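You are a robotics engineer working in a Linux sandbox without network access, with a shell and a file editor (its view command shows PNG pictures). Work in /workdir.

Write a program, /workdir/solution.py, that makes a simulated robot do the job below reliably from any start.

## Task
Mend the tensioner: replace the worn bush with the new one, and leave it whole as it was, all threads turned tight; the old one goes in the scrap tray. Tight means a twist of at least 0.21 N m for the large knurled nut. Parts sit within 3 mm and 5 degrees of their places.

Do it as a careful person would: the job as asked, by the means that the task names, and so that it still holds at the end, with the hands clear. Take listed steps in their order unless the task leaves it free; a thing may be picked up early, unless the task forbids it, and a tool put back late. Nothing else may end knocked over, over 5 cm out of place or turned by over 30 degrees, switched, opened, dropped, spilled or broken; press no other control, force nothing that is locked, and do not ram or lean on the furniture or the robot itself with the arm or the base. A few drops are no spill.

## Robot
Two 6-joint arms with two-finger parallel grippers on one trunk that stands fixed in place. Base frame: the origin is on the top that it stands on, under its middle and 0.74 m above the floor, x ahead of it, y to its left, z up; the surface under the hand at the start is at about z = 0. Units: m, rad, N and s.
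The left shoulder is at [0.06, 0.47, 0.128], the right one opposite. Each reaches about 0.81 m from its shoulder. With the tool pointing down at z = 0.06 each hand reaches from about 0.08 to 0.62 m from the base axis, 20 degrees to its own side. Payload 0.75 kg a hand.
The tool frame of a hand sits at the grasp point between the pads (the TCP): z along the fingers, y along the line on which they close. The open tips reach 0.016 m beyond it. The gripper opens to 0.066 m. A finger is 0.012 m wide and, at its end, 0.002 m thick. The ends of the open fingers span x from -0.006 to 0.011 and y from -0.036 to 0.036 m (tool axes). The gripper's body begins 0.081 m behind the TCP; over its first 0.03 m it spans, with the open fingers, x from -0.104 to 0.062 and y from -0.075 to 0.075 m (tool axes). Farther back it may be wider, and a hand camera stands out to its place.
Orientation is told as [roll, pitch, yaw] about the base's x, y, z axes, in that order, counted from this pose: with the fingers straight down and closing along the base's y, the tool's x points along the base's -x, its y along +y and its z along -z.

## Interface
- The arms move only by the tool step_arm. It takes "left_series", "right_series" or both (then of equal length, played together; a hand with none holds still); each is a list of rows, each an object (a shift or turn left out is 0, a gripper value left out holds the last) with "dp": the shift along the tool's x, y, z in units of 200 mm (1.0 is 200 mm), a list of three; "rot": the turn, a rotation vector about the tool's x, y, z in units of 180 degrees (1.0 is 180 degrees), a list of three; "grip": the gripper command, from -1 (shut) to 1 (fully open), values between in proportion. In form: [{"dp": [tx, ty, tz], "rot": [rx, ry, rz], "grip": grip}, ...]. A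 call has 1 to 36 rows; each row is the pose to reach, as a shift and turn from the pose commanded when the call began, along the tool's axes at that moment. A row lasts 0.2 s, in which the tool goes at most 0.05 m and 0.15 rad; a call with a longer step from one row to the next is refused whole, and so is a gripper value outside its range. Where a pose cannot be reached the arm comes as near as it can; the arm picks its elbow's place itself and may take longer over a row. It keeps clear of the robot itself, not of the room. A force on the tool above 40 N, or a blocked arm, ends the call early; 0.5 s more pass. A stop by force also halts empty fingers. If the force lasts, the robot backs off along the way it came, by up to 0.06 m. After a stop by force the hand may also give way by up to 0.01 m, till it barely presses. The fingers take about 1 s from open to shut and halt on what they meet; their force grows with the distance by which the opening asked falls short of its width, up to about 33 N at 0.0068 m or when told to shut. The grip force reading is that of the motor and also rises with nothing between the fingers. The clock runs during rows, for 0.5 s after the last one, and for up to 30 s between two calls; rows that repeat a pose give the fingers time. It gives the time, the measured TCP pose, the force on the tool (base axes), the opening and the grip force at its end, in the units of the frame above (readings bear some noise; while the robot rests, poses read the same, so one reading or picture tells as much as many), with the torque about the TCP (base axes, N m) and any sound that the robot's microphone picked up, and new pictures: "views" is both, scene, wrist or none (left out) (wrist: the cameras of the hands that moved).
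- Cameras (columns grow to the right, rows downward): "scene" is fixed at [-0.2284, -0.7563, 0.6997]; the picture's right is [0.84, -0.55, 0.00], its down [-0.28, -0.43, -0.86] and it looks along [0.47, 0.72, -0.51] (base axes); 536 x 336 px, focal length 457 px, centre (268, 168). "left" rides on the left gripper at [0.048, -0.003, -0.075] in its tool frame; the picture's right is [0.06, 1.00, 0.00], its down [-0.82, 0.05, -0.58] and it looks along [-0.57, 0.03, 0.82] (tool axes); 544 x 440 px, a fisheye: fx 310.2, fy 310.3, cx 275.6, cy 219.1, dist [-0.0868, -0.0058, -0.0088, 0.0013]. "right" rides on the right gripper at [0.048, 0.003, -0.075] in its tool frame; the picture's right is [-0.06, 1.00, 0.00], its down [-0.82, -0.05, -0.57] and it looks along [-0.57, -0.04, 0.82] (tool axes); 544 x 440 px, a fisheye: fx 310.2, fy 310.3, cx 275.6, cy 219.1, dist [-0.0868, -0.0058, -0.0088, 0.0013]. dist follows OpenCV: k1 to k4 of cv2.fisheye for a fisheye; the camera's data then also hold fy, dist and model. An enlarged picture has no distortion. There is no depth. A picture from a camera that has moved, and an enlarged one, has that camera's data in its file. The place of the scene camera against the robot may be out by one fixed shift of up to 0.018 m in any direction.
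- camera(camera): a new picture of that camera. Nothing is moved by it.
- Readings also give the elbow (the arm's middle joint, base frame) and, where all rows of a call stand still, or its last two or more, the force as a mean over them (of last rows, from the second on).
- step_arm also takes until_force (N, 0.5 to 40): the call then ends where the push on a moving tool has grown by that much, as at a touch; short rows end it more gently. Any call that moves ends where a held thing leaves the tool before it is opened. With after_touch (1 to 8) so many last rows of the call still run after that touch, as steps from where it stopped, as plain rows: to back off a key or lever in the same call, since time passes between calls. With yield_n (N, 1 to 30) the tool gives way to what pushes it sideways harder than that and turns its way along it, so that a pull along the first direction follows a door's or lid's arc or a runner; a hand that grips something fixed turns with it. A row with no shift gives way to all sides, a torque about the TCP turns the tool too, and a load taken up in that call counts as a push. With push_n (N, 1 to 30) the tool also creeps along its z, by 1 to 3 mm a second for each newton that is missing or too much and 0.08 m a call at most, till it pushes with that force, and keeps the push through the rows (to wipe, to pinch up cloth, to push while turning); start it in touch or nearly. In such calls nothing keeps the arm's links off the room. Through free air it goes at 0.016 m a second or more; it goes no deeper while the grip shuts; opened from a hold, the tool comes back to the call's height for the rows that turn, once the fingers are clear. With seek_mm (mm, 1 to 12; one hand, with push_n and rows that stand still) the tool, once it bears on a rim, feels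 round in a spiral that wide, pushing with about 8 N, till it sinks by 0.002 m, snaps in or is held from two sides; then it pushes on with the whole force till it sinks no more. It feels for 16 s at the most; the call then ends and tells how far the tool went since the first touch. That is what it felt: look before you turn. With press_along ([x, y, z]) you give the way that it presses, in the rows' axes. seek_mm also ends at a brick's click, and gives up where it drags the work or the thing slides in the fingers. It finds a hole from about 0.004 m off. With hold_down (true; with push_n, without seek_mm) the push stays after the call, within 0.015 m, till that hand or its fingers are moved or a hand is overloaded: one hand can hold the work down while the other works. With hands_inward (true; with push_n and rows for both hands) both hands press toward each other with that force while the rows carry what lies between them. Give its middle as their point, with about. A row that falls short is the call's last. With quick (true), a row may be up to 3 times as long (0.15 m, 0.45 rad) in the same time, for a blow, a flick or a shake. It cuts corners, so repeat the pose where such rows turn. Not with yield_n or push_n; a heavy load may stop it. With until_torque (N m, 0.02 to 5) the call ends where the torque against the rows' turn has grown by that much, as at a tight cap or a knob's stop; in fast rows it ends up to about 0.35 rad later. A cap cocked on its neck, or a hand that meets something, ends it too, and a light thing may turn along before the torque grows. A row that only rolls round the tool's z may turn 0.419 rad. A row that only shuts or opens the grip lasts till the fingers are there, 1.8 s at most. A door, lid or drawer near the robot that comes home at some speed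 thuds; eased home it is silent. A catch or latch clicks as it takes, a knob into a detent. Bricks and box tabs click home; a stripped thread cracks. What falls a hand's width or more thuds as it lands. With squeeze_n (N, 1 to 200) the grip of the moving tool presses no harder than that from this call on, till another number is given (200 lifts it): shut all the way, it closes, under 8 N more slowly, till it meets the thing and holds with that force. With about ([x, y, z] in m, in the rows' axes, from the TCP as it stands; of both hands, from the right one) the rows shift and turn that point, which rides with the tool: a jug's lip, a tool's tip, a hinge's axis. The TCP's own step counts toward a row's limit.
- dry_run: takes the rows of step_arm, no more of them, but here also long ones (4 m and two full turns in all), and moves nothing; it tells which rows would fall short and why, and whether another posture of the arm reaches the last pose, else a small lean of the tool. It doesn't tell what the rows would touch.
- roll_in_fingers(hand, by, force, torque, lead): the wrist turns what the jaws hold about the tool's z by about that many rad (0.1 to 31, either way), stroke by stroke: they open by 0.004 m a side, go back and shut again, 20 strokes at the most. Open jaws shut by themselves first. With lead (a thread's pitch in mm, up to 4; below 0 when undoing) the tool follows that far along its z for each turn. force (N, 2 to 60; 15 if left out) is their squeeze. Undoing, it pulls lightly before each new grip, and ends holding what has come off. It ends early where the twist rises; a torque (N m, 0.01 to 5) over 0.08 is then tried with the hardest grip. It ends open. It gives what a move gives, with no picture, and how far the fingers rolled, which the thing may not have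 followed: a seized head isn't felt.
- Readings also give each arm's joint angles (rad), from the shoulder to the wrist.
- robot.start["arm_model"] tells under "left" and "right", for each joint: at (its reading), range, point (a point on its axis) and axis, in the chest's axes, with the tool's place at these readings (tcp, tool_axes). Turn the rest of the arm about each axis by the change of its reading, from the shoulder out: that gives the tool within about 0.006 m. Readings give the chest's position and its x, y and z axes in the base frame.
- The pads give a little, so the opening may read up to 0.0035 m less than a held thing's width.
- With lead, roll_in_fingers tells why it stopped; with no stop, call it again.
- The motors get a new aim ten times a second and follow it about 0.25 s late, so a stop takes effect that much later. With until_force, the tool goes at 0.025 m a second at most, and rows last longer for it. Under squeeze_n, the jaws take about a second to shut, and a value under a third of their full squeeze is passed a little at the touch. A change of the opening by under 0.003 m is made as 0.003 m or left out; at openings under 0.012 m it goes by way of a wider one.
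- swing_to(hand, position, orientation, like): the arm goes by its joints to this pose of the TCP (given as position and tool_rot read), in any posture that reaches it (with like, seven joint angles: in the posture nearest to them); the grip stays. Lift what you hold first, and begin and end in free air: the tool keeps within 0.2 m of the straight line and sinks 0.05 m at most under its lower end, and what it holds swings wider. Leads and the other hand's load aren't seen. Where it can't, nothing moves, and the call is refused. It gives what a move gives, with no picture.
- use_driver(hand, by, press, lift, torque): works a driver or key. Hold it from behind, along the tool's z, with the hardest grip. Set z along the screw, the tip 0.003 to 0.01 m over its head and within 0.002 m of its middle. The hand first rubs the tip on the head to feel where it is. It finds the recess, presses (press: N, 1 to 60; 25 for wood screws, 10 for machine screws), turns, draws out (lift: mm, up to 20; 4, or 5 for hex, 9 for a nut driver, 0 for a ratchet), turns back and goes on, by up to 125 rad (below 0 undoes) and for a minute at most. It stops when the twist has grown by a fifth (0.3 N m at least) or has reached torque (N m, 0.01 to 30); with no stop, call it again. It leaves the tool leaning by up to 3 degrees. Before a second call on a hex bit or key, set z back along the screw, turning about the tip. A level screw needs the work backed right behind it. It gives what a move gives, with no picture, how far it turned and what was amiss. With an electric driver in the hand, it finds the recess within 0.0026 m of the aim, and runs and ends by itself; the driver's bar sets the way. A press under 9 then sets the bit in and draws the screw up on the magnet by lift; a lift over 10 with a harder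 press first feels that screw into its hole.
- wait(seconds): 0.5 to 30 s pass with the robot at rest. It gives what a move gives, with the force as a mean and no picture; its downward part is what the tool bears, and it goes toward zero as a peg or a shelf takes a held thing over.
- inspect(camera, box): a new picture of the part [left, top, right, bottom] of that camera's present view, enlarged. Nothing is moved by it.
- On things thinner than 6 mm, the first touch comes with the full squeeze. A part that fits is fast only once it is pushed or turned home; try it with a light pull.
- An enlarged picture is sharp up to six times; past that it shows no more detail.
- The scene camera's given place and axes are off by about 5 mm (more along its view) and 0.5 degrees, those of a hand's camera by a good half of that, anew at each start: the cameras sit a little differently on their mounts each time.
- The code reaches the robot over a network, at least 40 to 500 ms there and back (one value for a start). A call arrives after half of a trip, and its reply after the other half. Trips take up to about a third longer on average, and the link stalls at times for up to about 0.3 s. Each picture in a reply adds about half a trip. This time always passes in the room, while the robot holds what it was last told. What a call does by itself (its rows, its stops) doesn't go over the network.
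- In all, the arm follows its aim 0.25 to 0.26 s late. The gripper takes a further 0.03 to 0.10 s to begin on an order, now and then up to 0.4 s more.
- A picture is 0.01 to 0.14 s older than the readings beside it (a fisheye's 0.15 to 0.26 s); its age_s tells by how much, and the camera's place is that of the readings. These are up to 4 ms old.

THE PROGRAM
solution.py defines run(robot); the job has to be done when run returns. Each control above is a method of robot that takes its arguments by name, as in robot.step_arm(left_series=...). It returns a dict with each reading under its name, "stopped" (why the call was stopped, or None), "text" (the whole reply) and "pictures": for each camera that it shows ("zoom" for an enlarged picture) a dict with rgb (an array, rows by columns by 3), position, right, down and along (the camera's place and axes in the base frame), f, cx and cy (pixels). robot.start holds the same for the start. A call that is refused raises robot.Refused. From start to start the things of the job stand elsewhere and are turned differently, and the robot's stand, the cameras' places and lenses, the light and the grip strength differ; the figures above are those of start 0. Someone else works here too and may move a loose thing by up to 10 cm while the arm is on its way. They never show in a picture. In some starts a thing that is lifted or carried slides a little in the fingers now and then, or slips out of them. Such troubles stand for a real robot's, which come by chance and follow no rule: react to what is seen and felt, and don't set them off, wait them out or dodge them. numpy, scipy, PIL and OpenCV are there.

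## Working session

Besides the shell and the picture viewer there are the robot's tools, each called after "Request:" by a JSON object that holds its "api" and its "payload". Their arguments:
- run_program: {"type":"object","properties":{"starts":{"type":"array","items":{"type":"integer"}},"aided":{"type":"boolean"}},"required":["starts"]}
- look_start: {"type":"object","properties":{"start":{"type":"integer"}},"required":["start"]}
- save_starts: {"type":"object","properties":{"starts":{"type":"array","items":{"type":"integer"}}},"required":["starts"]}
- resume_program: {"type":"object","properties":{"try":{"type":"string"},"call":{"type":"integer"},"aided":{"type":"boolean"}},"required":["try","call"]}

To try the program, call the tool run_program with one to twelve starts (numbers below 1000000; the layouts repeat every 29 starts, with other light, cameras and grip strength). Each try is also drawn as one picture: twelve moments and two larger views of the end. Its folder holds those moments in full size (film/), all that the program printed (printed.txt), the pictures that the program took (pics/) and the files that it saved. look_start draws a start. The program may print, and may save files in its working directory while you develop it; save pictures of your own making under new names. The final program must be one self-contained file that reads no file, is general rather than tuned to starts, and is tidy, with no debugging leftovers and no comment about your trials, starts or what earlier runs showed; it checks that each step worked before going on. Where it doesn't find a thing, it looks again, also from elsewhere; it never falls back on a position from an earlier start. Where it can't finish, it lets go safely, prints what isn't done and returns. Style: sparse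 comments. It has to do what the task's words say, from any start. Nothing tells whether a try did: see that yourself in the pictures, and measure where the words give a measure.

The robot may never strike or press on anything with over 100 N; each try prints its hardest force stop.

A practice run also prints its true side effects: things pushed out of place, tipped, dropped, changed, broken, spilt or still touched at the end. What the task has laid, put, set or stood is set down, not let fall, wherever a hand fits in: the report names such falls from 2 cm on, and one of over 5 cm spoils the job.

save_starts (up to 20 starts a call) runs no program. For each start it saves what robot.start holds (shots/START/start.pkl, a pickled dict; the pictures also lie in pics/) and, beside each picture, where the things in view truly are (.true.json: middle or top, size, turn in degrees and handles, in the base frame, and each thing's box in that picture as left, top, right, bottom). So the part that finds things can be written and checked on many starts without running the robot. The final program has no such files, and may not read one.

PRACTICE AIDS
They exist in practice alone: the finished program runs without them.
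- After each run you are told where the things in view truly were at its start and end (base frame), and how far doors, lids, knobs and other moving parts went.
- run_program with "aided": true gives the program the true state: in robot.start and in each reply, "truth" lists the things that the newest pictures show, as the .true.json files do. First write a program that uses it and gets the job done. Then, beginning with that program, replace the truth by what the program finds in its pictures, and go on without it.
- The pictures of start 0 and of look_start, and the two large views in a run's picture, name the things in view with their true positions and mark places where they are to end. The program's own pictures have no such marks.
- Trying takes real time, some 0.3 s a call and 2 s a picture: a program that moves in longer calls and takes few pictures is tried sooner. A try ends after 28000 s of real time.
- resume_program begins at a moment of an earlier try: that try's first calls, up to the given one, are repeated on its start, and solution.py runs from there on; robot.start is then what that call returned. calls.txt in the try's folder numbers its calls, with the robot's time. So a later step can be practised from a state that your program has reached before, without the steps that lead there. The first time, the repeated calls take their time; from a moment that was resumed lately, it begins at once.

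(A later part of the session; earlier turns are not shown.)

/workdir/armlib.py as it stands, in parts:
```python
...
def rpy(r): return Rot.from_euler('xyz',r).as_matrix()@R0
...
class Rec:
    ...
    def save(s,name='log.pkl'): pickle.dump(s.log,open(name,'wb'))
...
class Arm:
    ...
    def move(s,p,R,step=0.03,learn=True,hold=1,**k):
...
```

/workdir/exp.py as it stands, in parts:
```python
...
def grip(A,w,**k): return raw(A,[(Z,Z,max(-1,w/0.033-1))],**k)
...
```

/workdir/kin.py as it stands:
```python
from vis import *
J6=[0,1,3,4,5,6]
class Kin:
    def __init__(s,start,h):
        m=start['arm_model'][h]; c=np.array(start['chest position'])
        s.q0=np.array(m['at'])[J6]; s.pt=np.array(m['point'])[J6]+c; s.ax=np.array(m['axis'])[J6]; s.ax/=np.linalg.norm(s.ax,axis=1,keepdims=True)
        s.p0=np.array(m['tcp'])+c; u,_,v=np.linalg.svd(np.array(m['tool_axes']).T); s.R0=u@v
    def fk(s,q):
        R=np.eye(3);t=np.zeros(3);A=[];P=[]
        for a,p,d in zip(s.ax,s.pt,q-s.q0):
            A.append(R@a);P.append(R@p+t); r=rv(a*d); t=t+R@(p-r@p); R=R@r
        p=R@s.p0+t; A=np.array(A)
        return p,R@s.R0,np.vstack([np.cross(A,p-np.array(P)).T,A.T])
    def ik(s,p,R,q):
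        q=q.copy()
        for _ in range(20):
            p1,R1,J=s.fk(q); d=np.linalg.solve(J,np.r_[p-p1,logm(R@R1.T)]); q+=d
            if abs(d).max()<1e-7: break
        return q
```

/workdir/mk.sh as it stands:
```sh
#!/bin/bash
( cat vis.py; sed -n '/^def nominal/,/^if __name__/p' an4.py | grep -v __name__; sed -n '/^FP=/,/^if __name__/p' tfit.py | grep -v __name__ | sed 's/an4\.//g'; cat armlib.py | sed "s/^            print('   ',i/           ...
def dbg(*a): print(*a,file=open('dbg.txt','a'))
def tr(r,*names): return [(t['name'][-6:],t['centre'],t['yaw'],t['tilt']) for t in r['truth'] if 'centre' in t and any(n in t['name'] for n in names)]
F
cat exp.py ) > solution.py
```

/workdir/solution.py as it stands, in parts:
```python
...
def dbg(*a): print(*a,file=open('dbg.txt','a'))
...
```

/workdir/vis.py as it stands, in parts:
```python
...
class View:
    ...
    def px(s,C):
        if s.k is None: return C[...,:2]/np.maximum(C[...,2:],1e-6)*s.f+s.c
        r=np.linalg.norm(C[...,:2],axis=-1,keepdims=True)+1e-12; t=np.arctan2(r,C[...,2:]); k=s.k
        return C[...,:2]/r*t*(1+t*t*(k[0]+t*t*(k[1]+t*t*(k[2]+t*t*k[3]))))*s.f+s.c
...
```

```bash
cd /workdir; cat vis.py; cat an4.py; cat tfit.py; cat mont.py; ls runs/004_start14/pics
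```

```text
import numpy as np, cv2, pickle
from scipy.spatial.transform import Rotation as Rot
np.set_printoptions(precision=3, suppress=True, linewidth=200)
def rv(w): return Rot.from_rotvec(w).as_matrix()
def logm(R): return Rot.from_matrix(R).as_rotvec()
R0=np.diag([-1.,1,-1])
def rpy(r): return Rot.from_euler('xyz',r).as_matrix()@R0
class View:
    def __init__(s,pic):
        s.rgb=pic['rgb']; s.p=np.array(pic['position'],float)
        u,_,v=np.linalg.svd(np.column_stack([pic['right'],pic['down'],pic['along']])); s.R=u@v
        s.f=np.array([pic['f'],pic.get('fy',pic['f'])]); s.c=np.array([pic['cx'],pic['cy']])-0.5
        s.k=pic.get('dist'); s.h,s.w=s.rgb.shape[:2]
        s.img=cv2.GaussianBlur(np.log(s.rgb.astype('f4')+8),(0,0),0.8)
    def px(s,C):
        if s.k is None: return C[...,:2]/np.maximum(C[...,2:],1e-6)*s.f+s.c
        r=np.linalg.norm(C[...,:2],axis=-1,keepdims=True)+1e-12; t=np.arctan2(r,C[...,2:]); k=s.k
        return C[...,:2]/r*t*(1+t*t*(k[0]+t*t*(k[1]+t*t*(k[2]+t*t*k[3]))))*s.f+s.c
    def ray(s,uv):
        d=(np.asarray(uv,float)-s.c)/s.f
        if s.k is None:
            v=np.concatenate([d,np.ones(d.shape[:-1]+(1,))],-1); return v/np.linalg.norm(v,axis=-1,keepdims=True)
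        r=np.linalg.norm(d,axis=-1,keepdims=True)+1e-12; t=r.copy(); k=s.k
        for _ in range(12): t=np.minimum(r/(1+t*t*(k[0]+t*t*(k[1]+t*t*(k[2]+t*t*k[3])))),1.45)
        return np.concatenate([d/r*np.sin(t),np.cos(t)],-1)
    def sample(s,uv,img=None):
        return cv2.remap(s.img if img is None else img,uv[...,0].astype('f4'),uv[...,1].astype('f4'),cv2.INTER_LINEAR,borderMode=cv2.BORDER_REPLICATE)
def circle(r,z,n=72,c=(0,0)):
    a=np.arange(n)*2*np.pi/n
    return np.column_stack([c[0]+r*np.cos(a),c[1]+r*np.sin(a),0*a+z]),np.column_stack([-np.sin(a),np.cos(a),0*a])
def hidden(P,eye,cyls,m=0.0005):
    out=np.zeros(len(P),bool); D=eye-P
    for r,z0,z1 in cyls:
        t0=np.maximum((z0-P[:,2])/D[:,2],0); t1=(z1-P[:,2])/D[:,2]
        t=np.clip(-(P[:,:2]*D[:,:2]).sum(1)/((D[:,:2]**2).sum(1)+1e-12),t0,np.maximum(t1,t0))
        out|=(t1>1e-4)&(np.linalg.norm(P[:,:2]+t[:,None]*D[:,:2],axis=1)<r+m)
    return out
def tens_model(eye,par):
    Ps=[];Ts=[];G=[]
    hx,hy,zt,rp,rn,rs,zs=par
    for ax,sg in ((0,1),(0,-1),(1,1),(1,-1)):
        h=(hx,hy); n=36 if ax==0 else 24
        P=np.zeros((n,3)); P[:,ax]=sg*h[ax]; P[:,1-ax]=np.linspace(-1,1,n)*(h[1-ax]-0.004); P[:,2]=zt if eye[ax]*sg<h[ax] else 0
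        T=np.zeros((n,3)); T[:,1-ax]=1; Ps.append(P);Ts.append(T);G.append(np.zeros(n))
    for g,(r,z,zb) in enumerate(((rp,0.0495,0.024),(rn,0.0832,0.0708),(rs,zs,None))):
        P,T=circle(r,z)
        if zb is not None:
            far=(P[:,:2]*(eye[:2]-P[:,:2])).sum(1)<0
            P=P[far];T=T[far]
        Ps.append(P);Ts.append(T);G.append(np.zeros(len(P))+g+1)
    P,T,G=np.vstack(Ps),np.vstack(Ts),np.concatenate(G)
    ok=~np.where(G==0,hidden(P,eye,[(0.029,0.024,0.05),(0.016,0.05,0.084)],0.002),np.where(G==1,hidden(P,eye,[(0.016,0.05,0.084)],0.002),False))
    return P[ok],T[ok],G[ok]
def edges(v,uv,n,reach):
    k=np.arange(-reach-1,reach+1.01,0.5)
    pr=v.sample(uv[:,None]+k[None,:,None]*n[:,None])
    g=np.linalg.norm(pr[:,3:-1]-pr[:,1:-3],axis=2); kk=k[2:-2]
    i=np.clip(np.argmax(g*(1-0.5*(kk/reach)**2),1),1,len(kk)-2); j=np.arange(len(uv))
    a,b,c=g[j,i-1],g[j,i],g[j,i+1]
    off=kk[i]+0.5*np.clip(0.5*(a-c)/np.minimum(a-2*b+c,-1e-6),-1,1)
    return off,b
def fit(v,R,t,model,reaches,block=None):
    # object->camera: C=R P+t
    for reach in reaches:
        P,T,G=model(-R.T@t); C=P@R.T+t; uv=v.px(C)
        d=v.px(C+T@R.T*1e-4)-uv; n=np.column_stack([d[:,1],-d[:,0]]); n/=np.linalg.norm(n,axis=1,keepdims=True)
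        ok=(uv>3).all(1)&(uv<[v.w-4,v.h-4]).all(1)
        if block: ok&=~block(C)
        P,G,uv,n=P[ok],G[ok],uv[ok],n[ok]
        off,g=edges(v,uv,n,reach); tgt=(uv*n).sum(1)+off
        w0=np.minimum(g/0.1,1)
        for it in range(6):
            Q=P@R.T; C=Q+t; u=(v.px(C)*n).sum(1); e=tgt-u
            J3=np.column_stack([((v.px(C+1e-6*a)*n).sum(1)-u)/1e-6 for a in np.eye(3)])
            J=np.hstack([J3,np.cross(Q,J3)])
            sc=max(0.5,reach*0.6**(it+1))
            w=w0/(1+(e/sc)**2)
            x=np.linalg.solve(J.T@(J*w[:,None])+np.diag([1e4]*3+[1e2]*3),J.T@(w*e))
            t=t+x[:3]; R=rv(x[3:])@R
    return R,t,dict(uv=uv+n*off[:,None],m=v.px(P@R.T+t),e=e,G=G,n=n,g=g)
def draw(v,info,gain=1.6):
    im=np.clip(v.rgb[...,::-1]*gain,0,255).astype('u1').copy()
    for p,e in zip(info['m'],info['e']): cv2.circle(im,tuple(np.round(p*16).astype(int)),16,(0,255,0) if abs(e)<1 else (0,0,255),-1,cv2.LINE_AA,4)
    return im
def score(v,R,t,model):
    P,T,G=model(-R.T@t); C=P@R.T+t; uv=v.px(C)
    d=v.px(C+T@R.T*1e-4)-uv; n=np.column_stack([d[:,1],-d[:,0]]); n/=np.linalg.norm(n,axis=1,keepdims=True)
    pr=v.sample(uv[:,None]+np.array([-1.2,1.2])[None,:,None]*n[:,None])
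    g=np.linalg.norm(pr[:,0]-pr[:,1],axis=1)
    return np.mean(g/(g+0.3))
def multi(v,R,t,model):
    R,t,info=fit(v,R,t,lambda e:[a[model(e)[2]==0] for a in model(e)],[20,20,12,8])
    best=None
    for a in (-0.09,-0.045,0,0.045,0.09):
        for b in (-0.09,-0.045,0,0.045,0.09):
            R1,t1,info=fit(v,R@rv([a,b,0]),t,model,[6,4,3]); s=score(v,R1,t1,model)
            if best is None or s>best[0]: best=(s,R1,t1,info)
    return best[1:]
from kin import *
from scipy.optimize import least_squares
from mont import mont
import sys
def nominal(h):
    s=1 if h=='left' else -1
    return rv(np.radians([-28.1,-26.55,83.65] if s>0 else [-26.86,-28.56,90.18])), np.array([0.0477,-0.003*s,-0.0747])
def fingers(w,par):
    xa,xb,xd,yc,xc,ya=par*1e-3
    P=[];T=[];G=[]
    for s in(-1,1):
        y=w/2
        for g,(a,b,t0,t1,n) in enumerate((([xa,y,.016],[xb,y,.016],.15,.85,12),([xb,y,.016],[xd,y,-.034],.04,.5,16),([xa,y+ya,.016],[xc,y+yc,-.004],.1,.9,16))):
            a=np.array(a)*[1,s,1];b=np.array(b)*[1,s,1]
            P.append(a+np.linspace(t0,t1,n)[:,None]*(b-a));T.append(np.tile((b-a)/np.linalg.norm(b-a)*s*(1 if g<2 else -1),(n,1)));G.append(np.full(n,g))
    return np.vstack(P),np.vstack(T),np.concatenate(G)
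def prof(v,Rc,o,P,T,k):
    C=(P-o)@Rc; uv=v.px(C); d=v.px(C+T@Rc*1e-4)-uv; n=np.column_stack([d[:,1],-d[:,0]]); n/=np.linalg.norm(n,axis=1,keepdims=True)
    return uv,n,v.sample(uv[:,None]+k[None,:,None]*n[:,None]).mean(2)
def coarse(v,Rc,pc,w,par):
    P,T,G=fingers(w,par)
    uv,n,_=prof(v,Rc,pc,P,T,np.zeros(1))
    g=np.arange(-10,10.1,0.7)*1e-3
    O=np.stack(np.meshgrid(g,g,g[::2]),-1).reshape(-1,3)
    u=v.px((P[None,::2]-pc-O[:,None])@Rc); gray=cv2.GaussianBlur(v.img.mean(2),(0,0),1)
    d=v.sample(u-2.5*n[::2],gray)-v.sample(u+2.5*n[::2],gray)
    sc=np.tanh(d/0.6).mean(1); return pc+O[np.argmax(sc)],sc.max()
def meas(v,Rc,o,w,par,reach=3):
    P,T,G=fingers(w,par); k=np.arange(-reach-.5,reach+.6,.5)
    uv,n,_=prof(v,Rc,o,P,T,k); pr=v.sample(uv[:,None]+k[None,:,None]*n[:,None],cv2.GaussianBlur(v.rgb.astype('f4').mean(2),(0,0),.7))
    g=pr[:,:-2]-pr[:,2:]; i=np.clip(g.argmax(1),1,g.shape[1]-2); j=np.arange(len(i)); a,b,c=g[j,i-1],g[j,i],g[j,i+1]
    off=k[1:-1][i]+.5*np.clip(.5*(a-c)/np.minimum(a-2*b+c,-1e-6),-1,1)
    return n,(uv*n).sum(1)+off,np.clip(b/10,0,1)
if __name__=='__main__':
  par=np.array([6,-3.85,-13,13.5,8,1.]); D=[]
  for s_ in range(29):
    st=pickle.load(open(f'shots/{s_}/start.pkl','rb'))
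    for h in('left','right'):
        v=View(st['pictures'][h]); Rc,pc=nominal(h); w=st[h+'_gripper_width']
        o,sc=coarse(v,Rc,pc,0.066,par); D.append([v,Rc,pc,o,sc,h,s_])
  def res(d,o,par,m): 
    return ((d[0].px((fingers(0.066,par)[0]-o)@d[1])*m[0]).sum(1)-m[1])*m[2]
  for it in range(4):
    M=[meas(d[0],d[1],d[3],0.066,par) for d in D]
    for d,m in zip(D,M): d[3]=least_squares(lambda o:res(d,o*1e-3,par,m),d[3]*1e3,loss='cauchy',f_scale=.4).x*1e-3
    par[1:]=least_squares(lambda p:np.concatenate([res(d,d[3],np.r_[6,p],m) for d,m in zip(D,M)]+[(p[3:4]-8)*3]),par[1:],loss='cauchy',f_scale=.4).x
    print(par)
  O=np.array([(d[3]-d[2])*1e3 for d in D])
  for d,m,o in zip(D,M,O): print(d[6],d[5],o,round(d[4],2),round(float(np.median(abs(res(d,d[3],par,m)))),2))
  print(O[::2].mean(0),O[1::2].mean(0),O.std(0),np.linalg.norm(O-O.mean(0),axis=1))
from kin import *
import an4
FP=np.array([6,-4.3,-12.64,11.3,9.4,0.26])
SH=np.array([0.0025,0,0])
def mount(v,h,w=0.066):
    Rc,pc=an4.nominal(h); o,sc=an4.coarse(v,Rc,pc,w,FP)
    from scipy.optimize import least_squares
    for _ in range(3):
        m=an4.meas(v,Rc,o,w,FP)
        o=least_squares(lambda o:((v.px((an4.fingers(w,FP)[0]-o*1e-3)@Rc)*m[0]).sum(1)-m[1])*m[2],o*1e3,loss='cauchy',f_scale=.4).x*1e-3
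    return Rc,o+SH
def blocker(Rc,o,w,margin=0.012):
    xa,xb,xd,yc,xc,ya=FP*1e-3; W=[]
    for s in(-1,1):
        y=w/2; V=(np.array([[xc,y+yc,-.004],[xa,y,.016],[xb,y,.016],[xd,y,-.034]])*[1,s,1]+SH-o)@Rc
        N=np.cross(V[:-1],V[1:]); N/=np.linalg.norm(N,axis=1,keepdims=True); N*=np.sign(N@V.mean(0))[:,None]; W.append(N)
    def f(C):
        d=C/np.linalg.norm(C,axis=-1,keepdims=True)
        return ((d@W[0].T)>-margin).all(-1)|((d@W[1].T)>-margin).all(-1)
    return f
def fitp(v,R,t,model,reaches,block,Rp,sig=0.05):
    for reach in reaches:
        P,T,G=model(-R.T@t); C=P@R.T+t; uv=v.px(C)
        d=v.px(C+T@R.T*1e-4)-uv; n=np.column_stack([d[:,1],-d[:,0]]); n/=np.linalg.norm(n,axis=1,keepdims=True)
        ok=(uv>3).all(1)&(uv<[v.w-4,v.h-4]).all(1)&~block(C)
        P,G,uv,n=P[ok],G[ok],uv[ok],n[ok]
        off,g=edges(v,uv,n,reach); tgt=(uv*n).sum(1)+off
        w0=np.minimum(g/0.1,1)
        for it in range(5):
            Q=P@R.T; C=Q+t; u=(v.px(C)*n).sum(1); e=tgt-u
            J3=np.column_stack([((v.px(C+1e-6*a)*n).sum(1)-u)/1e-6 for a in np.eye(3)])
            J=np.hstack([J3,np.cross(Q,J3)])
            sc=max(0.5,reach*0.6**(it+1)); w=w0/(1+(e/sc)**2)/sc**2/10
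            H=J.T@(J*w[:,None])+np.diag([1e3]*3+[1/sig**2]*3); b=J.T@(w*e); b[3:]+=logm(Rp@R.T)/sig**2
            x=np.linalg.solve(H,b); t=t+x[:3]; R=rv(x[3:])@R
    return R,t,dict(m=v.px(P@R.T+t),e=e,G=G,n=n,g=g)
def scoreb(v,R,t,model,block):
    P,T,G=model(-R.T@t); C=P@R.T+t; ok=~block(C); C=C[ok];T=T[ok]; uv=v.px(C)
    d=v.px(C+T@R.T*1e-4)-uv; n=np.column_stack([d[:,1],-d[:,0]]); n/=np.linalg.norm(n,axis=1,keepdims=True)
    pr=v.sample(uv[:,None]+np.array([-1.2,1.2])[None,:,None]*n[:,None])
    g=np.linalg.norm(pr[:,0]-pr[:,1],axis=1)
    return np.mean(g/(g+0.3))
def tens(v,c,block,model):
    res=0.001; g=(np.arange(260)-130)*res
    X,Y=np.meshgrid(g,g,indexing='ij'); C=(np.stack([X+c[0],Y+c[1],X*0+0.012],-1)-v.p)@v.R
    uv=v.px(C); L=v.sample(uv); ok=~block(C)&(uv>0).all(-1)&(uv<[v.w,v.h]).all(-1)
    gr=L[...,1]-L[...,0]; gr=np.clip((gr-np.median(gr[ok])-0.2)/0.08,-1,1)*ok
    best=(-1e9,)
    for yaw in np.radians(np.arange(-8,9,2)):
        k=np.arange(-75,76)*res; x,y=np.meshgrid(k,k,indexing='ij'); a=x*np.cos(yaw)+y*np.sin(yaw); b=-x*np.sin(yaw)+y*np.cos(yaw)
        d=np.maximum(abs(a)-.035,abs(b)-.06); tp=np.where(abs(d)<0.01,-np.sign(d),0).astype('f4')
        m=cv2.filter2D(gr.astype('f4'),-1,tp,borderType=cv2.BORDER_CONSTANT); i=np.unravel_index(m.argmax(),m.shape)
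        if m[i]>best[0]: best=(m[i],yaw,g[i[0]],g[i[1]])
    Rp=v.R.T@rv([0,0,best[1]]); t=v.R.T@(c+[best[2],best[3],0]-v.p)
    R,t,_=fitp(v,Rp,t,lambda e:[a[model(e)[2]==0] for a in model(e)],[10,8,5],block,Rp,0.03)
    best=None
    for a in (-0.09,-0.045,0,0.045,0.09):
        for b in (-0.09,-0.045,0,0.045,0.09):
            R2=R@rv([a,b,0]); R1,t1,info=fitp(v,R2,t,model,[6,4,3],block,R2); s=scoreb(v,R1,t1,model,block)
            if best is None or s>best[0]: best=(s,R1,t1,info)
    R,t,info=fitp(v,best[1],best[2],model,[3,2],block,best[1])
    return R,t,info,best[0]
PAR=(0.035,0.06,0.0115,0.0289,0.0158,0.0040,0.087)
if __name__=='__main__':
  from mont import mont
  out={}; ims=[]
  for s in (14,18,19,1):
    log=pickle.load(open(f'runs/006_start{s}/log.pkl','rb')); st=log[0][2]; K=Kin(st,'left')
    Rcm=R0.copy(); pcm=np.array(st['left_position'])+[0,0,0.003]; c=np.array([0.26,0.09,0]); M=None; out[s]=[]
    for n,k,r in log:
        if n=='step_arm':
            row=k['left_series'][-1]; pcm=pcm+Rcm@np.array(row['dp'])*0.2; Rcm=Rcm@rv(np.array(row['rot'])*np.pi); last=r
        if n=='note': q=r[5]
        if n=='camera':
            v=View(r['pictures']['left'])
            if M is None: M=mount(v,'left'); print(s,M[1]*1e3)
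            R,t,info,sc=tens(v,c,blocker(*M,0.066),lambda e:tens_model(e,PAR)); ims.append(draw(v,info)[:260,100:450])
            Rt=R.T@M[0].T; pt=c-R.T@t-Rt@M[1]
            Rr=v.R@M[0].T; pr=K.fk(q)[0]
            out[s].append((q,pr,Rr,pt,Rt,pcm,Rcm))
            print(np.round(pr-c,2),'%5.2f'%np.arctan2(-Rr[1,0],-Rr[0,0]),'true-read',np.round((pt-pr)*1e3,1),np.round(np.degrees(logm(Rt@Rr.T)),1),'cmd-read',np.round((pcm-pr)*1e3,1),round(sc,2))
  pickle.dump(out,open('poses.pkl','wb')); mont(ims[:36],9,'pics/a.png',0.5)
import cv2,sys,numpy as np
def mont(ims,cols,out,scale=1.0,labels=None):
    H=max(i.shape[0] for i in ims);W=max(i.shape[1] for i in ims)
    o=[]
    for k,i in enumerate(ims):
        c=np.zeros((H,W,3),np.uint8); c[:i.shape[0],:i.shape[1]]=i
        if scale!=1: c=cv2.resize(c,None,fx=scale,fy=scale,interpolation=cv2.INTER_AREA if scale<1 else cv2.INTER_CUBIC)
        if labels: cv2.putText(c,str(labels[k]),(3,14),0,0.5,(0,255,255),1)
        o.append(c)
    while len(o)%cols: o.append(o[0]*0)
    cv2.imwrite(out,np.vstack([np.hstack(o[i:i+cols]) for i in range(0,len(o),cols)]))
if __name__=='__main__':
    fs=sys.argv[3:]
    mont([cv2.imread(f) for f in fs],int(sys.argv[1]),'/workdir/pics/a.png',float(sys.argv[2]),[f.split('/')[-1][:-4] for f in fs])
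000_left.json
000_left.png
000_right.json
000_right.png
000_scene.json
000_scene.png
001_zoom.json
001_zoom.png
002_zoom.json
002_zoom.png
003_zoom.json
003_zoom.png
004_zoom.json
004_zoom.png
005_zoom.json
005_zoom.png
006_zoom.json
006_zoom.png
007_zoom.json
007_zoom.png
008_left.json
008_left.png
009_zoom.json
009_zoom.png
010_zoom.json
010_zoom.png
011_zoom.json
011_zoom.png
```

```bash
cd /workdir; python3 mont.py 3 1 runs/004_start14/pics/00[1-7]_zoom.png runs/004_start14/pics/009_zoom.png runs/004_start14/pics/010_zoom.png runs/004_start14/pics/011_zoom.png; cp pics/a.png pics/b.png;  python3 mont.py 3 1.2 runs/010_start14/pics/{150,155,163,192,193,164}_zoom.png; cat runs/010_start14/calls.txt | tail -70 | cut -c1-150
```

```text
96 120.5 s step_arm
97 122.1 s step_arm
98 124.1 s step_arm
99 124.1 s camera
100 124.2 s inspect
101 124.3 s inspect
102 126.3 s step_arm
103 127.9 s step_arm
104 128.9 s step_arm
105 128.9 s camera
106 129.0 s inspect
107 130.0 s step_arm
108 131.0 s step_arm
109 131.9 s step_arm
110 132.9 s step_arm
111 133.9 s step_arm
112 135.0 s step_arm
113 136.0 s step_arm
114 136.9 s step_arm
115 137.0 s camera
116 138.0 s step_arm
117 139.2 s step_arm
118 139.2 s camera
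119 139.3 s inspect
120 140.7 s step_arm
121 142.7 s step_arm
122 143.7 s step_arm
123 144.6 s step_arm
124 145.6 s step_arm
125 145.7 s camera
126 145.8 s inspect
127 145.9 s inspect
128 147.7 s step_arm
129 148.6 s step_arm
130 148.7 s camera
131 148.8 s inspect
132 149.8 s step_arm
133 151.0 s step_arm
134 152.3 s step_arm
135 154.1 s step_arm
136 156.3 s step_arm
137 156.3 s camera
138 156.4 s inspect
139 156.5 s inspect
140 158.1 s step_arm
141 159.5 s step_arm
142 160.5 s step_arm
143 160.5 s camera
144 160.6 s inspect
145 161.6 s step_arm
146 162.6 s step_arm
147 163.5 s step_arm
148 164.5 s step_arm
149 165.5 s step_arm
150 166.4 s step_arm
151 167.4 s step_arm
152 168.3 s step_arm
153 168.4 s camera
154 170.7 s step_arm
155 171.8 s step_arm
156 171.8 s camera
157 171.9 s inspect
158 173.3 s step_arm
159 175.1 s step_arm
160 176.1 s step_arm
161 177.0 s step_arm
162 178.0 s step_arm
163 178.1 s camera
164 178.2 s inspect
165 178.3 s inspect
```

View /workdir/pics/b.png

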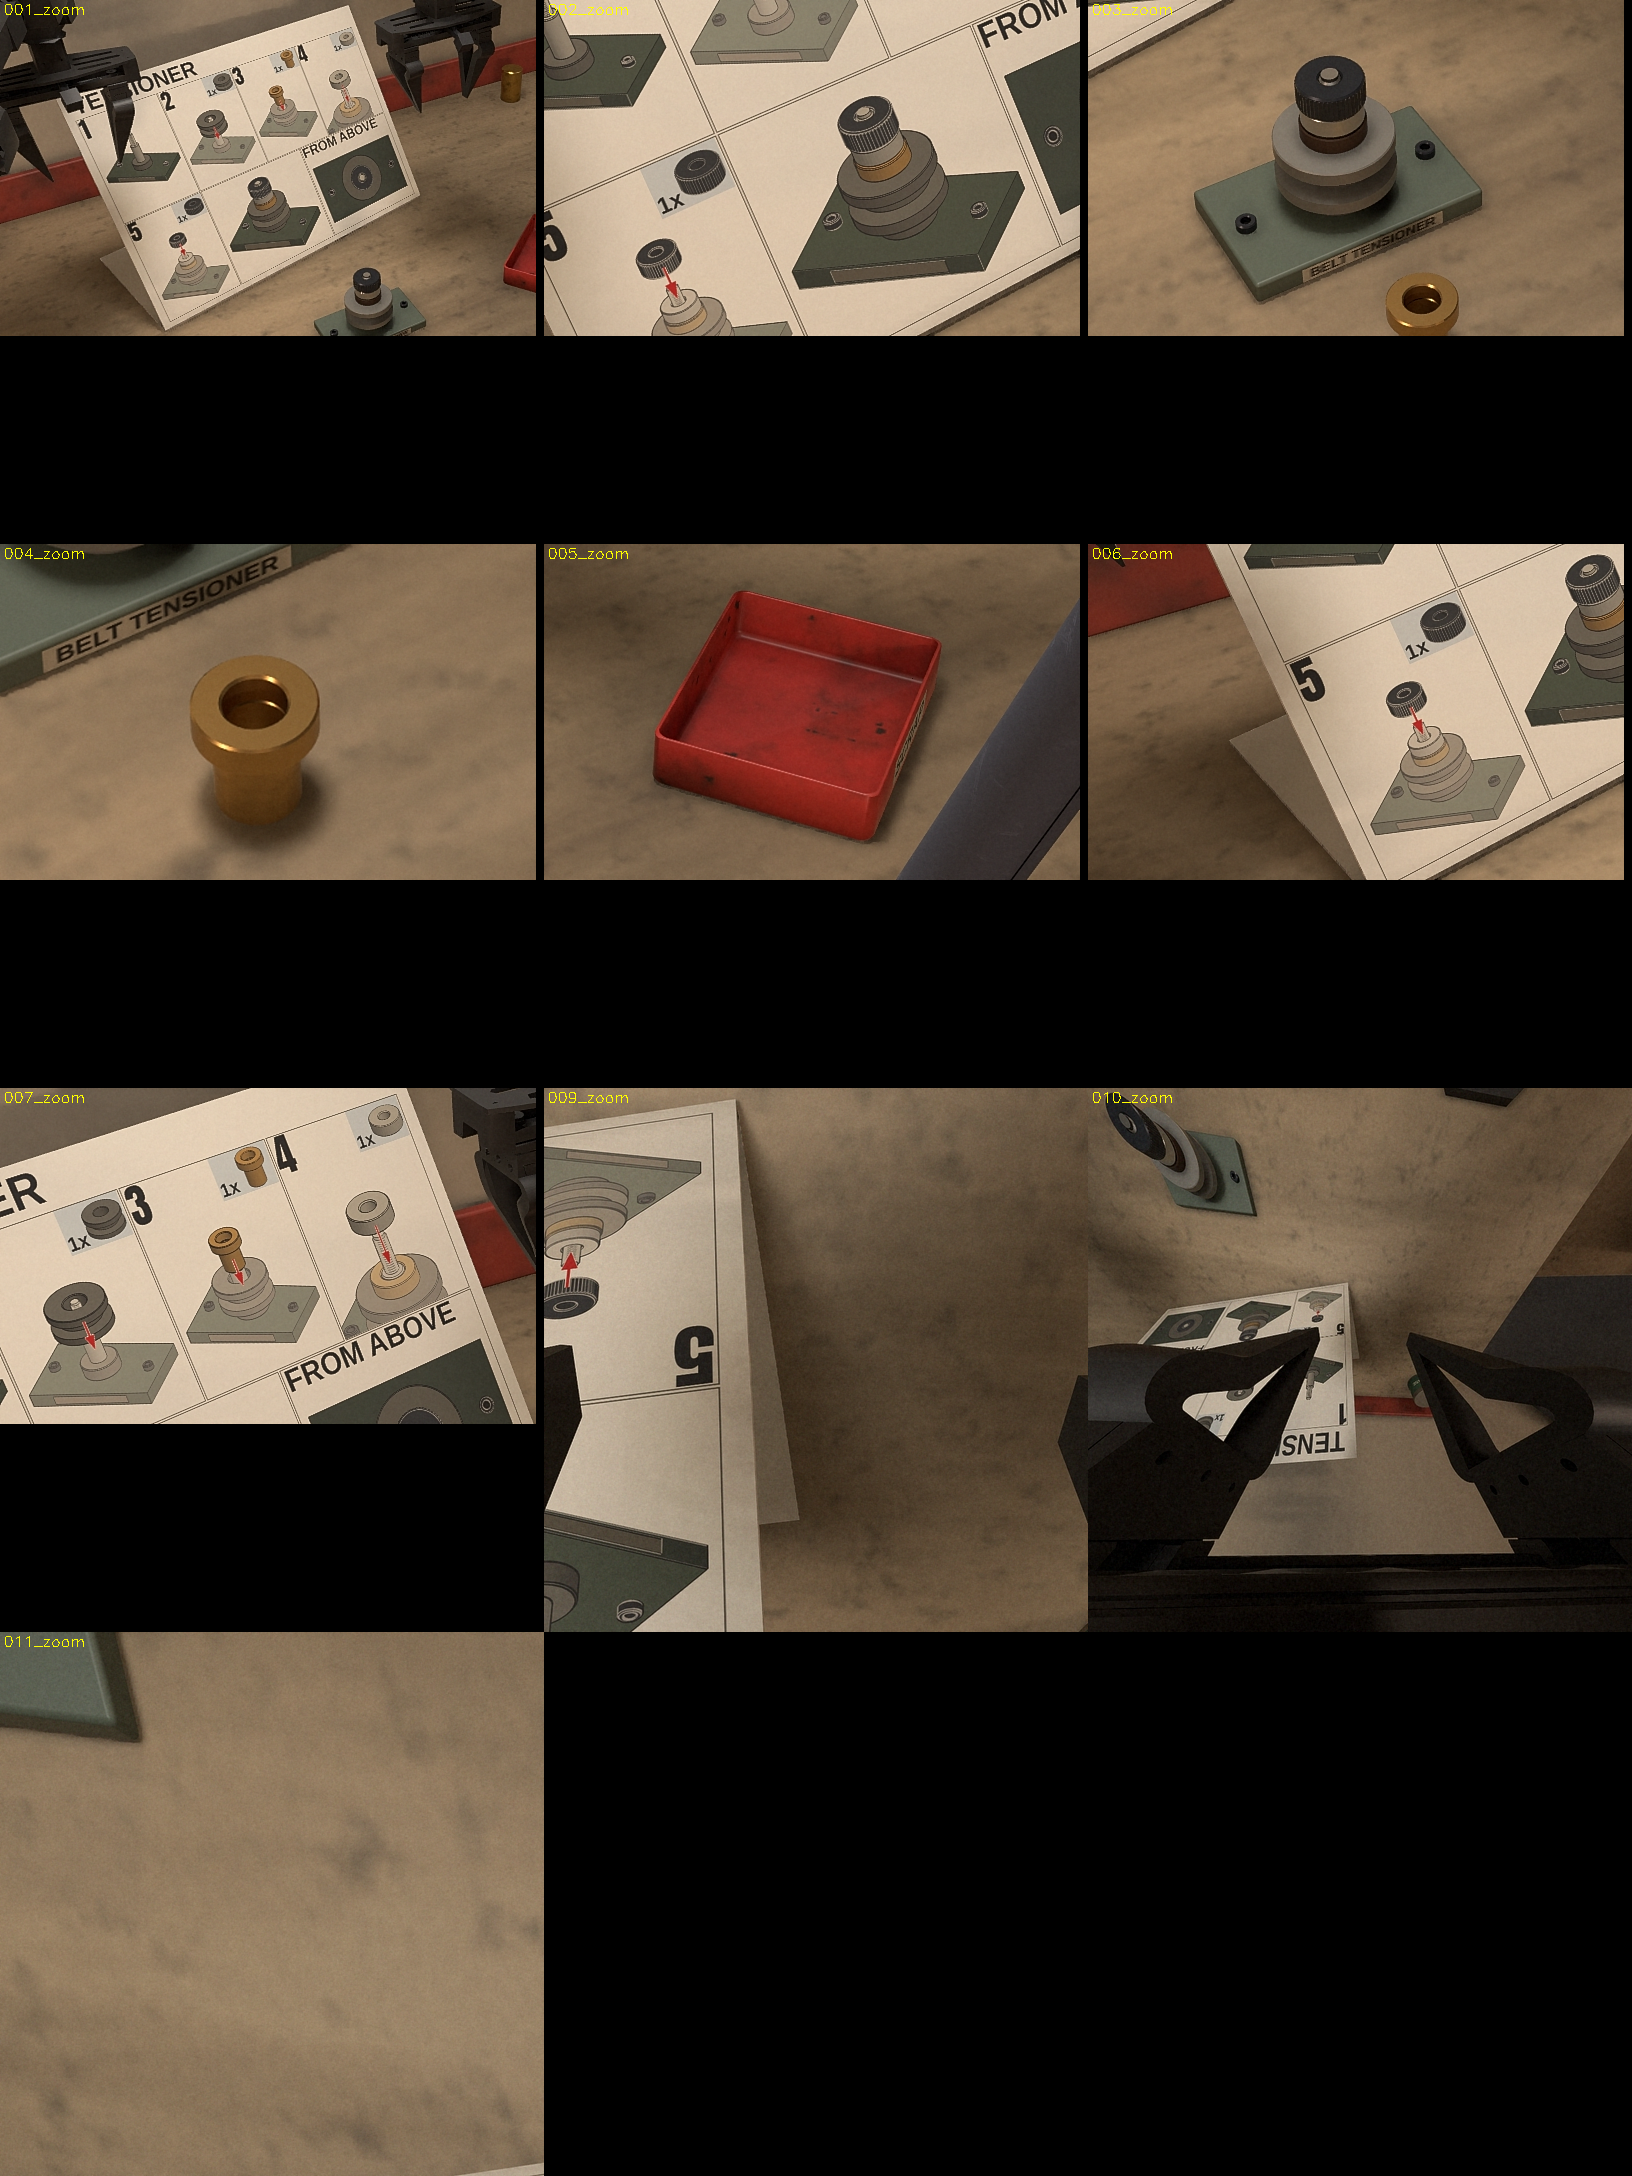

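View /workdir/pics/a.png

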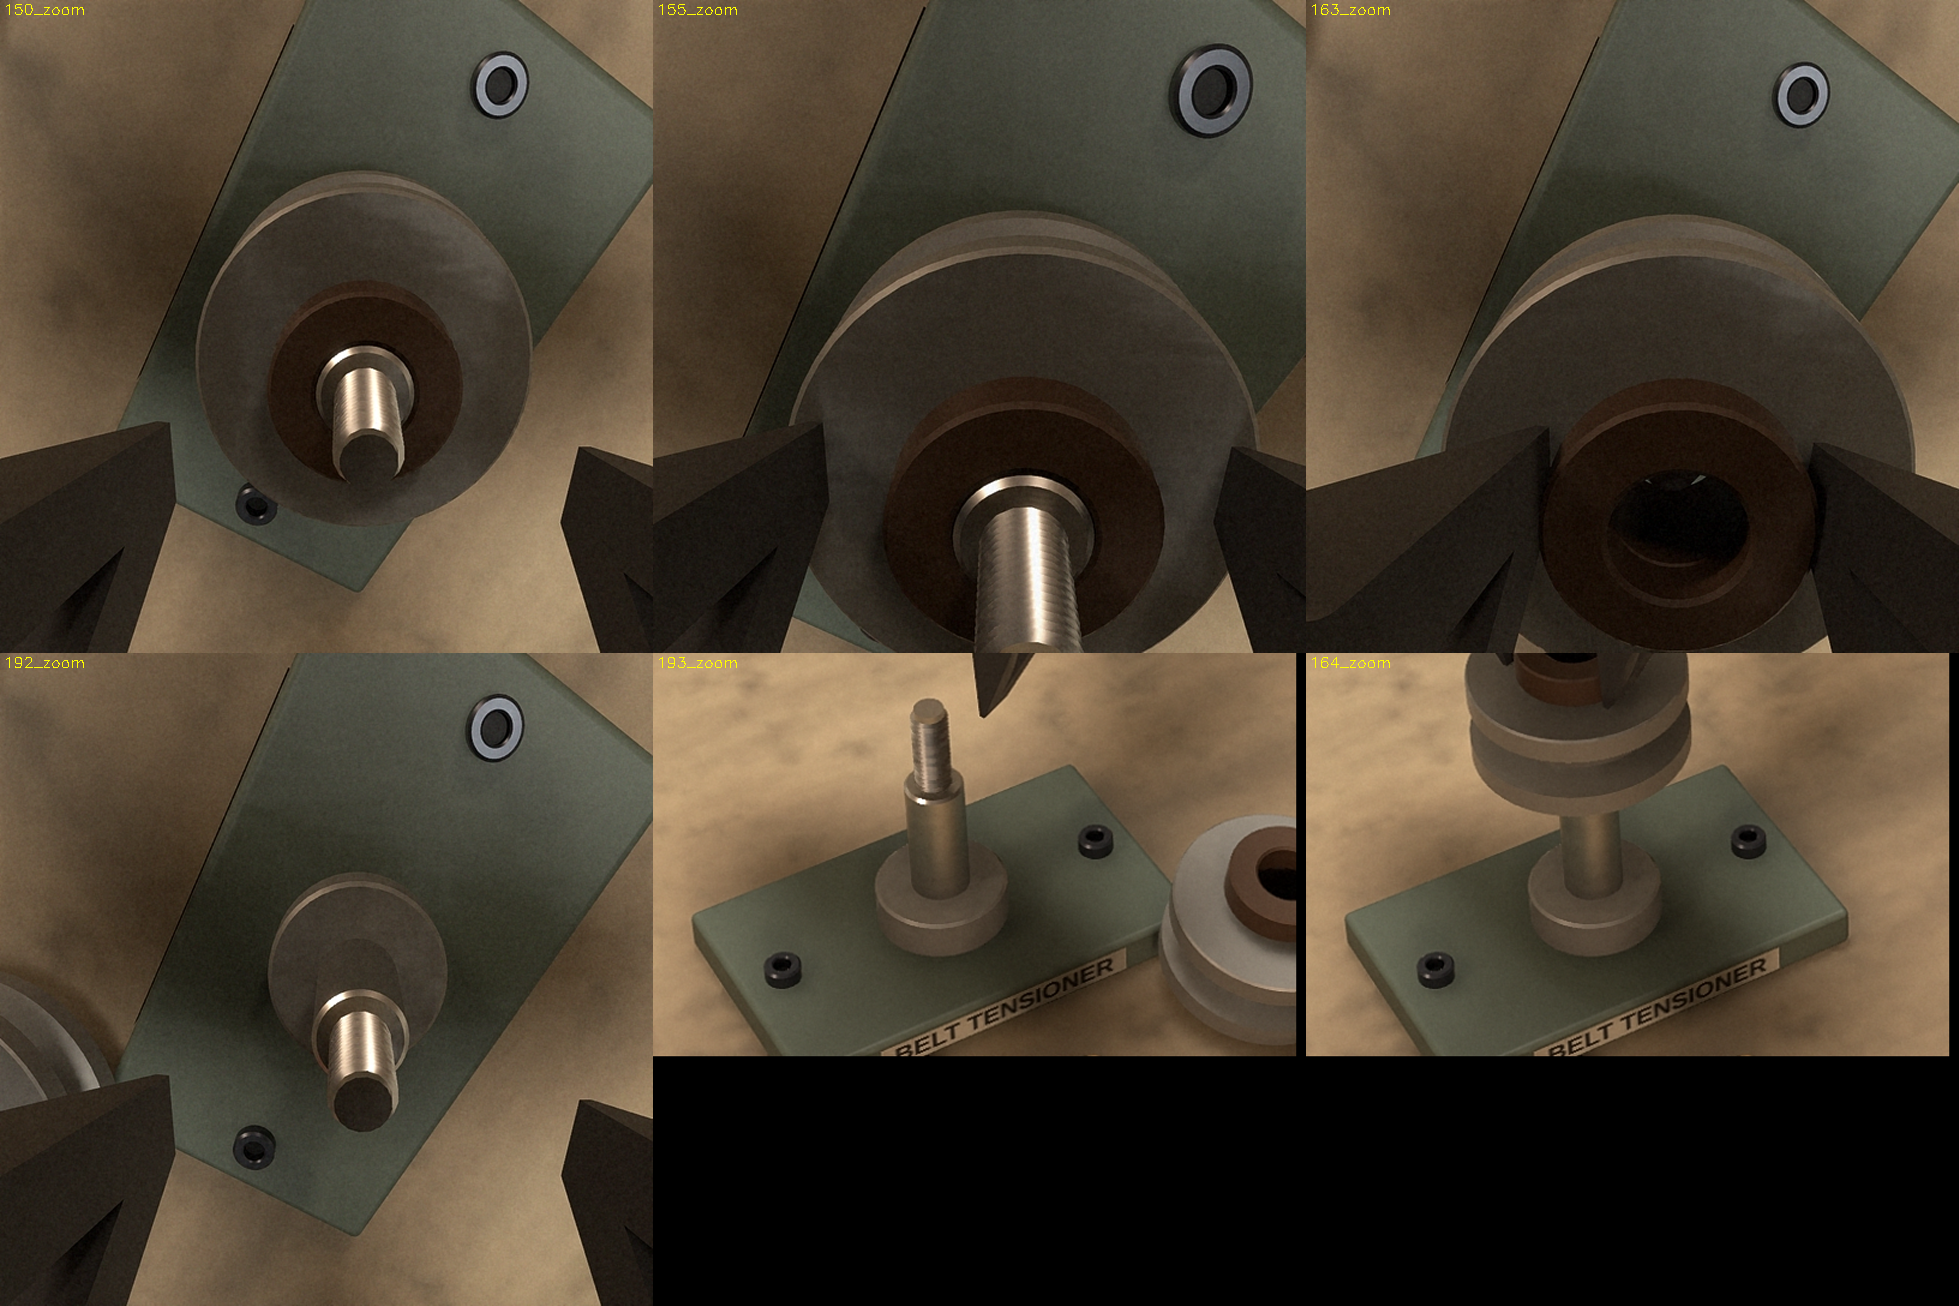

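```bash
cd /workdir
cat > exp1.py <<'E'
def run(robot):
  rb=Rec(robot)
  try:
    A=Arm(rb,'right'); L=Arm(rb,'left')
    v=View(rb.start['pictures']['scene']); dbg(v.p,v.R)
    def look():
        uv=v.px((A.p-A.R[:,2]*0.09-v.p)@v.R); 
        rb.inspect(camera='scene',box=[int(uv[0]-110),int(uv[1]-69),int(uv[0]+110),int(uv[1]+69)])
    L.move(np.array([0.3,0.55,0.25]),rpy([0,0,0]))
    A.move(np.array([0.25,-0.3,0.2]),rpy([0,0,0]))
    az=np.arctan2(v.R[1,2],v.R[0,2])
    for k in range(4):
        A.move(np.array([0.25,-0.1,0.15]),rpy([0,0,az+k*np.pi/2-0.3+ (0 if k<3 else -2*np.pi)])); look(); dbg(A.q)
    grip(A,0)
    for k in (2,1):
        A.move(np.array([0.25,-0.1,0.15]),rpy([0,0,az+k*np.pi/2-0.3])); look(); dbg(A.q)
  finally: rb.save()
E
cat explib.py exp1.py > exp.py; ./mk.sh; python3 - <<'E'
import pickle,numpy as np
for s in range(29):
    st=pickle.load(open(f'/workdir/shots/{s}/start.pkl','rb')); p=st['pictures']['scene']
    import json
    T={t['name']:t for t in json.load(open(f'/workdir/shots/{s}/pics/000_scene.true.json')) if 'centre' in t}
    print(s,np.round(p['position'],2),np.round(p['along'],2),round(p['f']),[ (n[:6],T[n]['centre'][:2],T[n]['yaw']) for n in ('jockey pulley','new bush','scrap tray','leaflet') if n in T])
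print(st['arm_model']['left'])
E
```

```text
0 [-0.23 -0.76  0.7 ] [ 0.47  0.72 -0.51] 457 []
1 [-0.24  0.65  0.51] [ 0.64 -0.68 -0.36] 462 []
2 [-0.47  0.63  0.87] [ 0.57 -0.59 -0.57] 462 []
3 [-0.14  0.38  0.74] [ 0.3  -0.62 -0.73] 462 []
4 [-0.49 -0.48  0.57] [ 0.71  0.49 -0.5 ] 447 []
5 [-0.33 -0.43  0.56] [ 0.67  0.56 -0.48] 458 []
6 [-0.33  0.46  0.6 ] [ 0.64 -0.6  -0.48] 462 []
7 [-0.09 -0.6   1.15] [ 0.29  0.52 -0.8 ] 462 []
8 [-0.22 -0.47  0.79] [ 0.47  0.55 -0.69] 462 []
9 [-0.29  0.55  0.67] [ 0.56 -0.58 -0.59] 462 []
10 [-0.21 -0.59  0.62] [ 0.47  0.69 -0.55] 445 []
11 [-0.81 -0.55  0.96] [ 0.71  0.36 -0.6 ] 462 []
12 [0.2  0.55 0.68] [ 0.09 -0.75 -0.65] 462 []
13 [-0.44 -0.88  1.06] [ 0.48  0.59 -0.65] 462 []
14 [-0.37  0.38  0.68] [ 0.69 -0.42 -0.59] 462 []
15 [-0.33 -0.42  1.12] [ 0.46  0.44 -0.77] 462 []
16 [-0.29 -0.6   1.11] [ 0.41  0.5  -0.76] 462 []
17 [-0.14  0.37  0.78] [ 0.48 -0.47 -0.74] 462 []
18 [-0.76  0.8   1.05] [ 0.64 -0.51 -0.57] 462 []
19 [-0.06  0.34  0.83] [ 0.43 -0.44 -0.79] 462 []
20 [-0.37  0.46  0.63] [ 0.66 -0.54 -0.53] 462 []
21 [-0.29 -0.53  0.65] [ 0.59  0.57 -0.58] 449 []
22 [-0.28  0.38  0.8 ] [ 0.58 -0.45 -0.68] 462 []
23 [-0.34 -0.5   0.69] [ 0.58  0.54 -0.61] 451 []
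24 [-0.23 -0.57  0.68] [ 0.32  0.73 -0.61] 415 []
25 [-0.32 -0.46  0.57] [ 0.66  0.58 -0.48] 462 []
26 [-0.25 -0.47  0.6 ] [ 0.52  0.68 -0.52] 462 []
27 [-0.17  0.3   0.88] [ 0.51 -0.33 -0.79] 462 []
28 [-0.16  0.53  1.13] [ 0.41 -0.47 -0.78] 462 []
{'at': [0.87947, 0.13928, 0.00017, 1.33081, 0.0007, 1.68651, 0.87493], 'range': [[-3.05433, 3.05433], [-1.81514, 1.22173], [0.0, 0.0], [0.03491, 3.10669], [-3.05433, 3.05433], [-1.8326, 2.19911], [-3.05433, 3.05433]], 'point': [[0.06, 0.47, -0.048], [0.06, 0.47, 0.0], [0.06, 0.47, 0.0], [0.1242, 0.3925, 0.2889], [0.251, 0.2392, 0.309], [0.3145, 0.1625, 0.319], [0.3134, 0.1637, 0.2143]], 'axis': [[0.0, 0.0, -1.0], [0.7704, 0.6376, 0.0], [0.0, 0.0, 0.0], [0.7704, 0.6376, 0.0], [-0.6344, 0.7665, -0.1006], [0.7704, 0.6376, -0.0007], [0.0101, -0.011, 0.9999]], 'slides': [False, False, False, False, False, False, False], 'tcp': [0.3125, 0.1647, 0.1193], 'tool_axes': [[-1.0, 0.0036, 0.0093], [0.0037, 0.9999, 0.0109], [-0.0093, 0.011, -0.9999]]}
```

Request:
{"api": "run_program", "payload": {"starts": [1], "aided": true}}

```text
start 1: the program ran to its end; ended at 32 s after 15 calls; force stops 0; side effects: none; picture: runs/011_start1/film.png
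truly, at the start (base frame, m): jockey pulley middle [0.26, 0.09, 0.037], turned -90.0 degrees; new bush middle [0.364, 0.068, 0.017], turned 170.0 degrees; steel end collar middle [0.26, 0.09, 0.065], turned -90.0 degrees; large knurled nut middle [0.26, 0.09, 0.077], turned -90.0 degrees; worn bush middle [0.26, 0.09, 0.043], turned -90.0 degrees; scrap tray top [0.298, -0.141, 0.004], turned -80.0 degrees; scrap tray middle [0.298, -0.141, 0.015], turned -80.0 degrees; leaflet middle [0.569, 0.176, 0.133], turned -95.0 degrees
truly, at the end (base frame, m): jockey pulley middle [0.26, 0.09, 0.037], turned -90.0 degrees; new bush middle [0.364, 0.068, 0.017], turned 170.0 degrees; steel end collar middle [0.26, 0.09, 0.065], turned -90.0 degrees; large knurled nut middle [0.26, 0.09, 0.077], turned -90.0 degrees; worn bush middle [0.26, 0.09, 0.043], turned -90.0 degrees; scrap tray top [0.298, -0.141, 0.004], turned -80.0 degrees; scrap tray middle [0.298, -0.141, 0.015], turned -80.0 degrees; axle grease tin middle [0.65, 0.56, 0.035], turned -5.0 degrees; leaflet middle [0.569, 0.176, 0.133], turned -95.0 degrees
```

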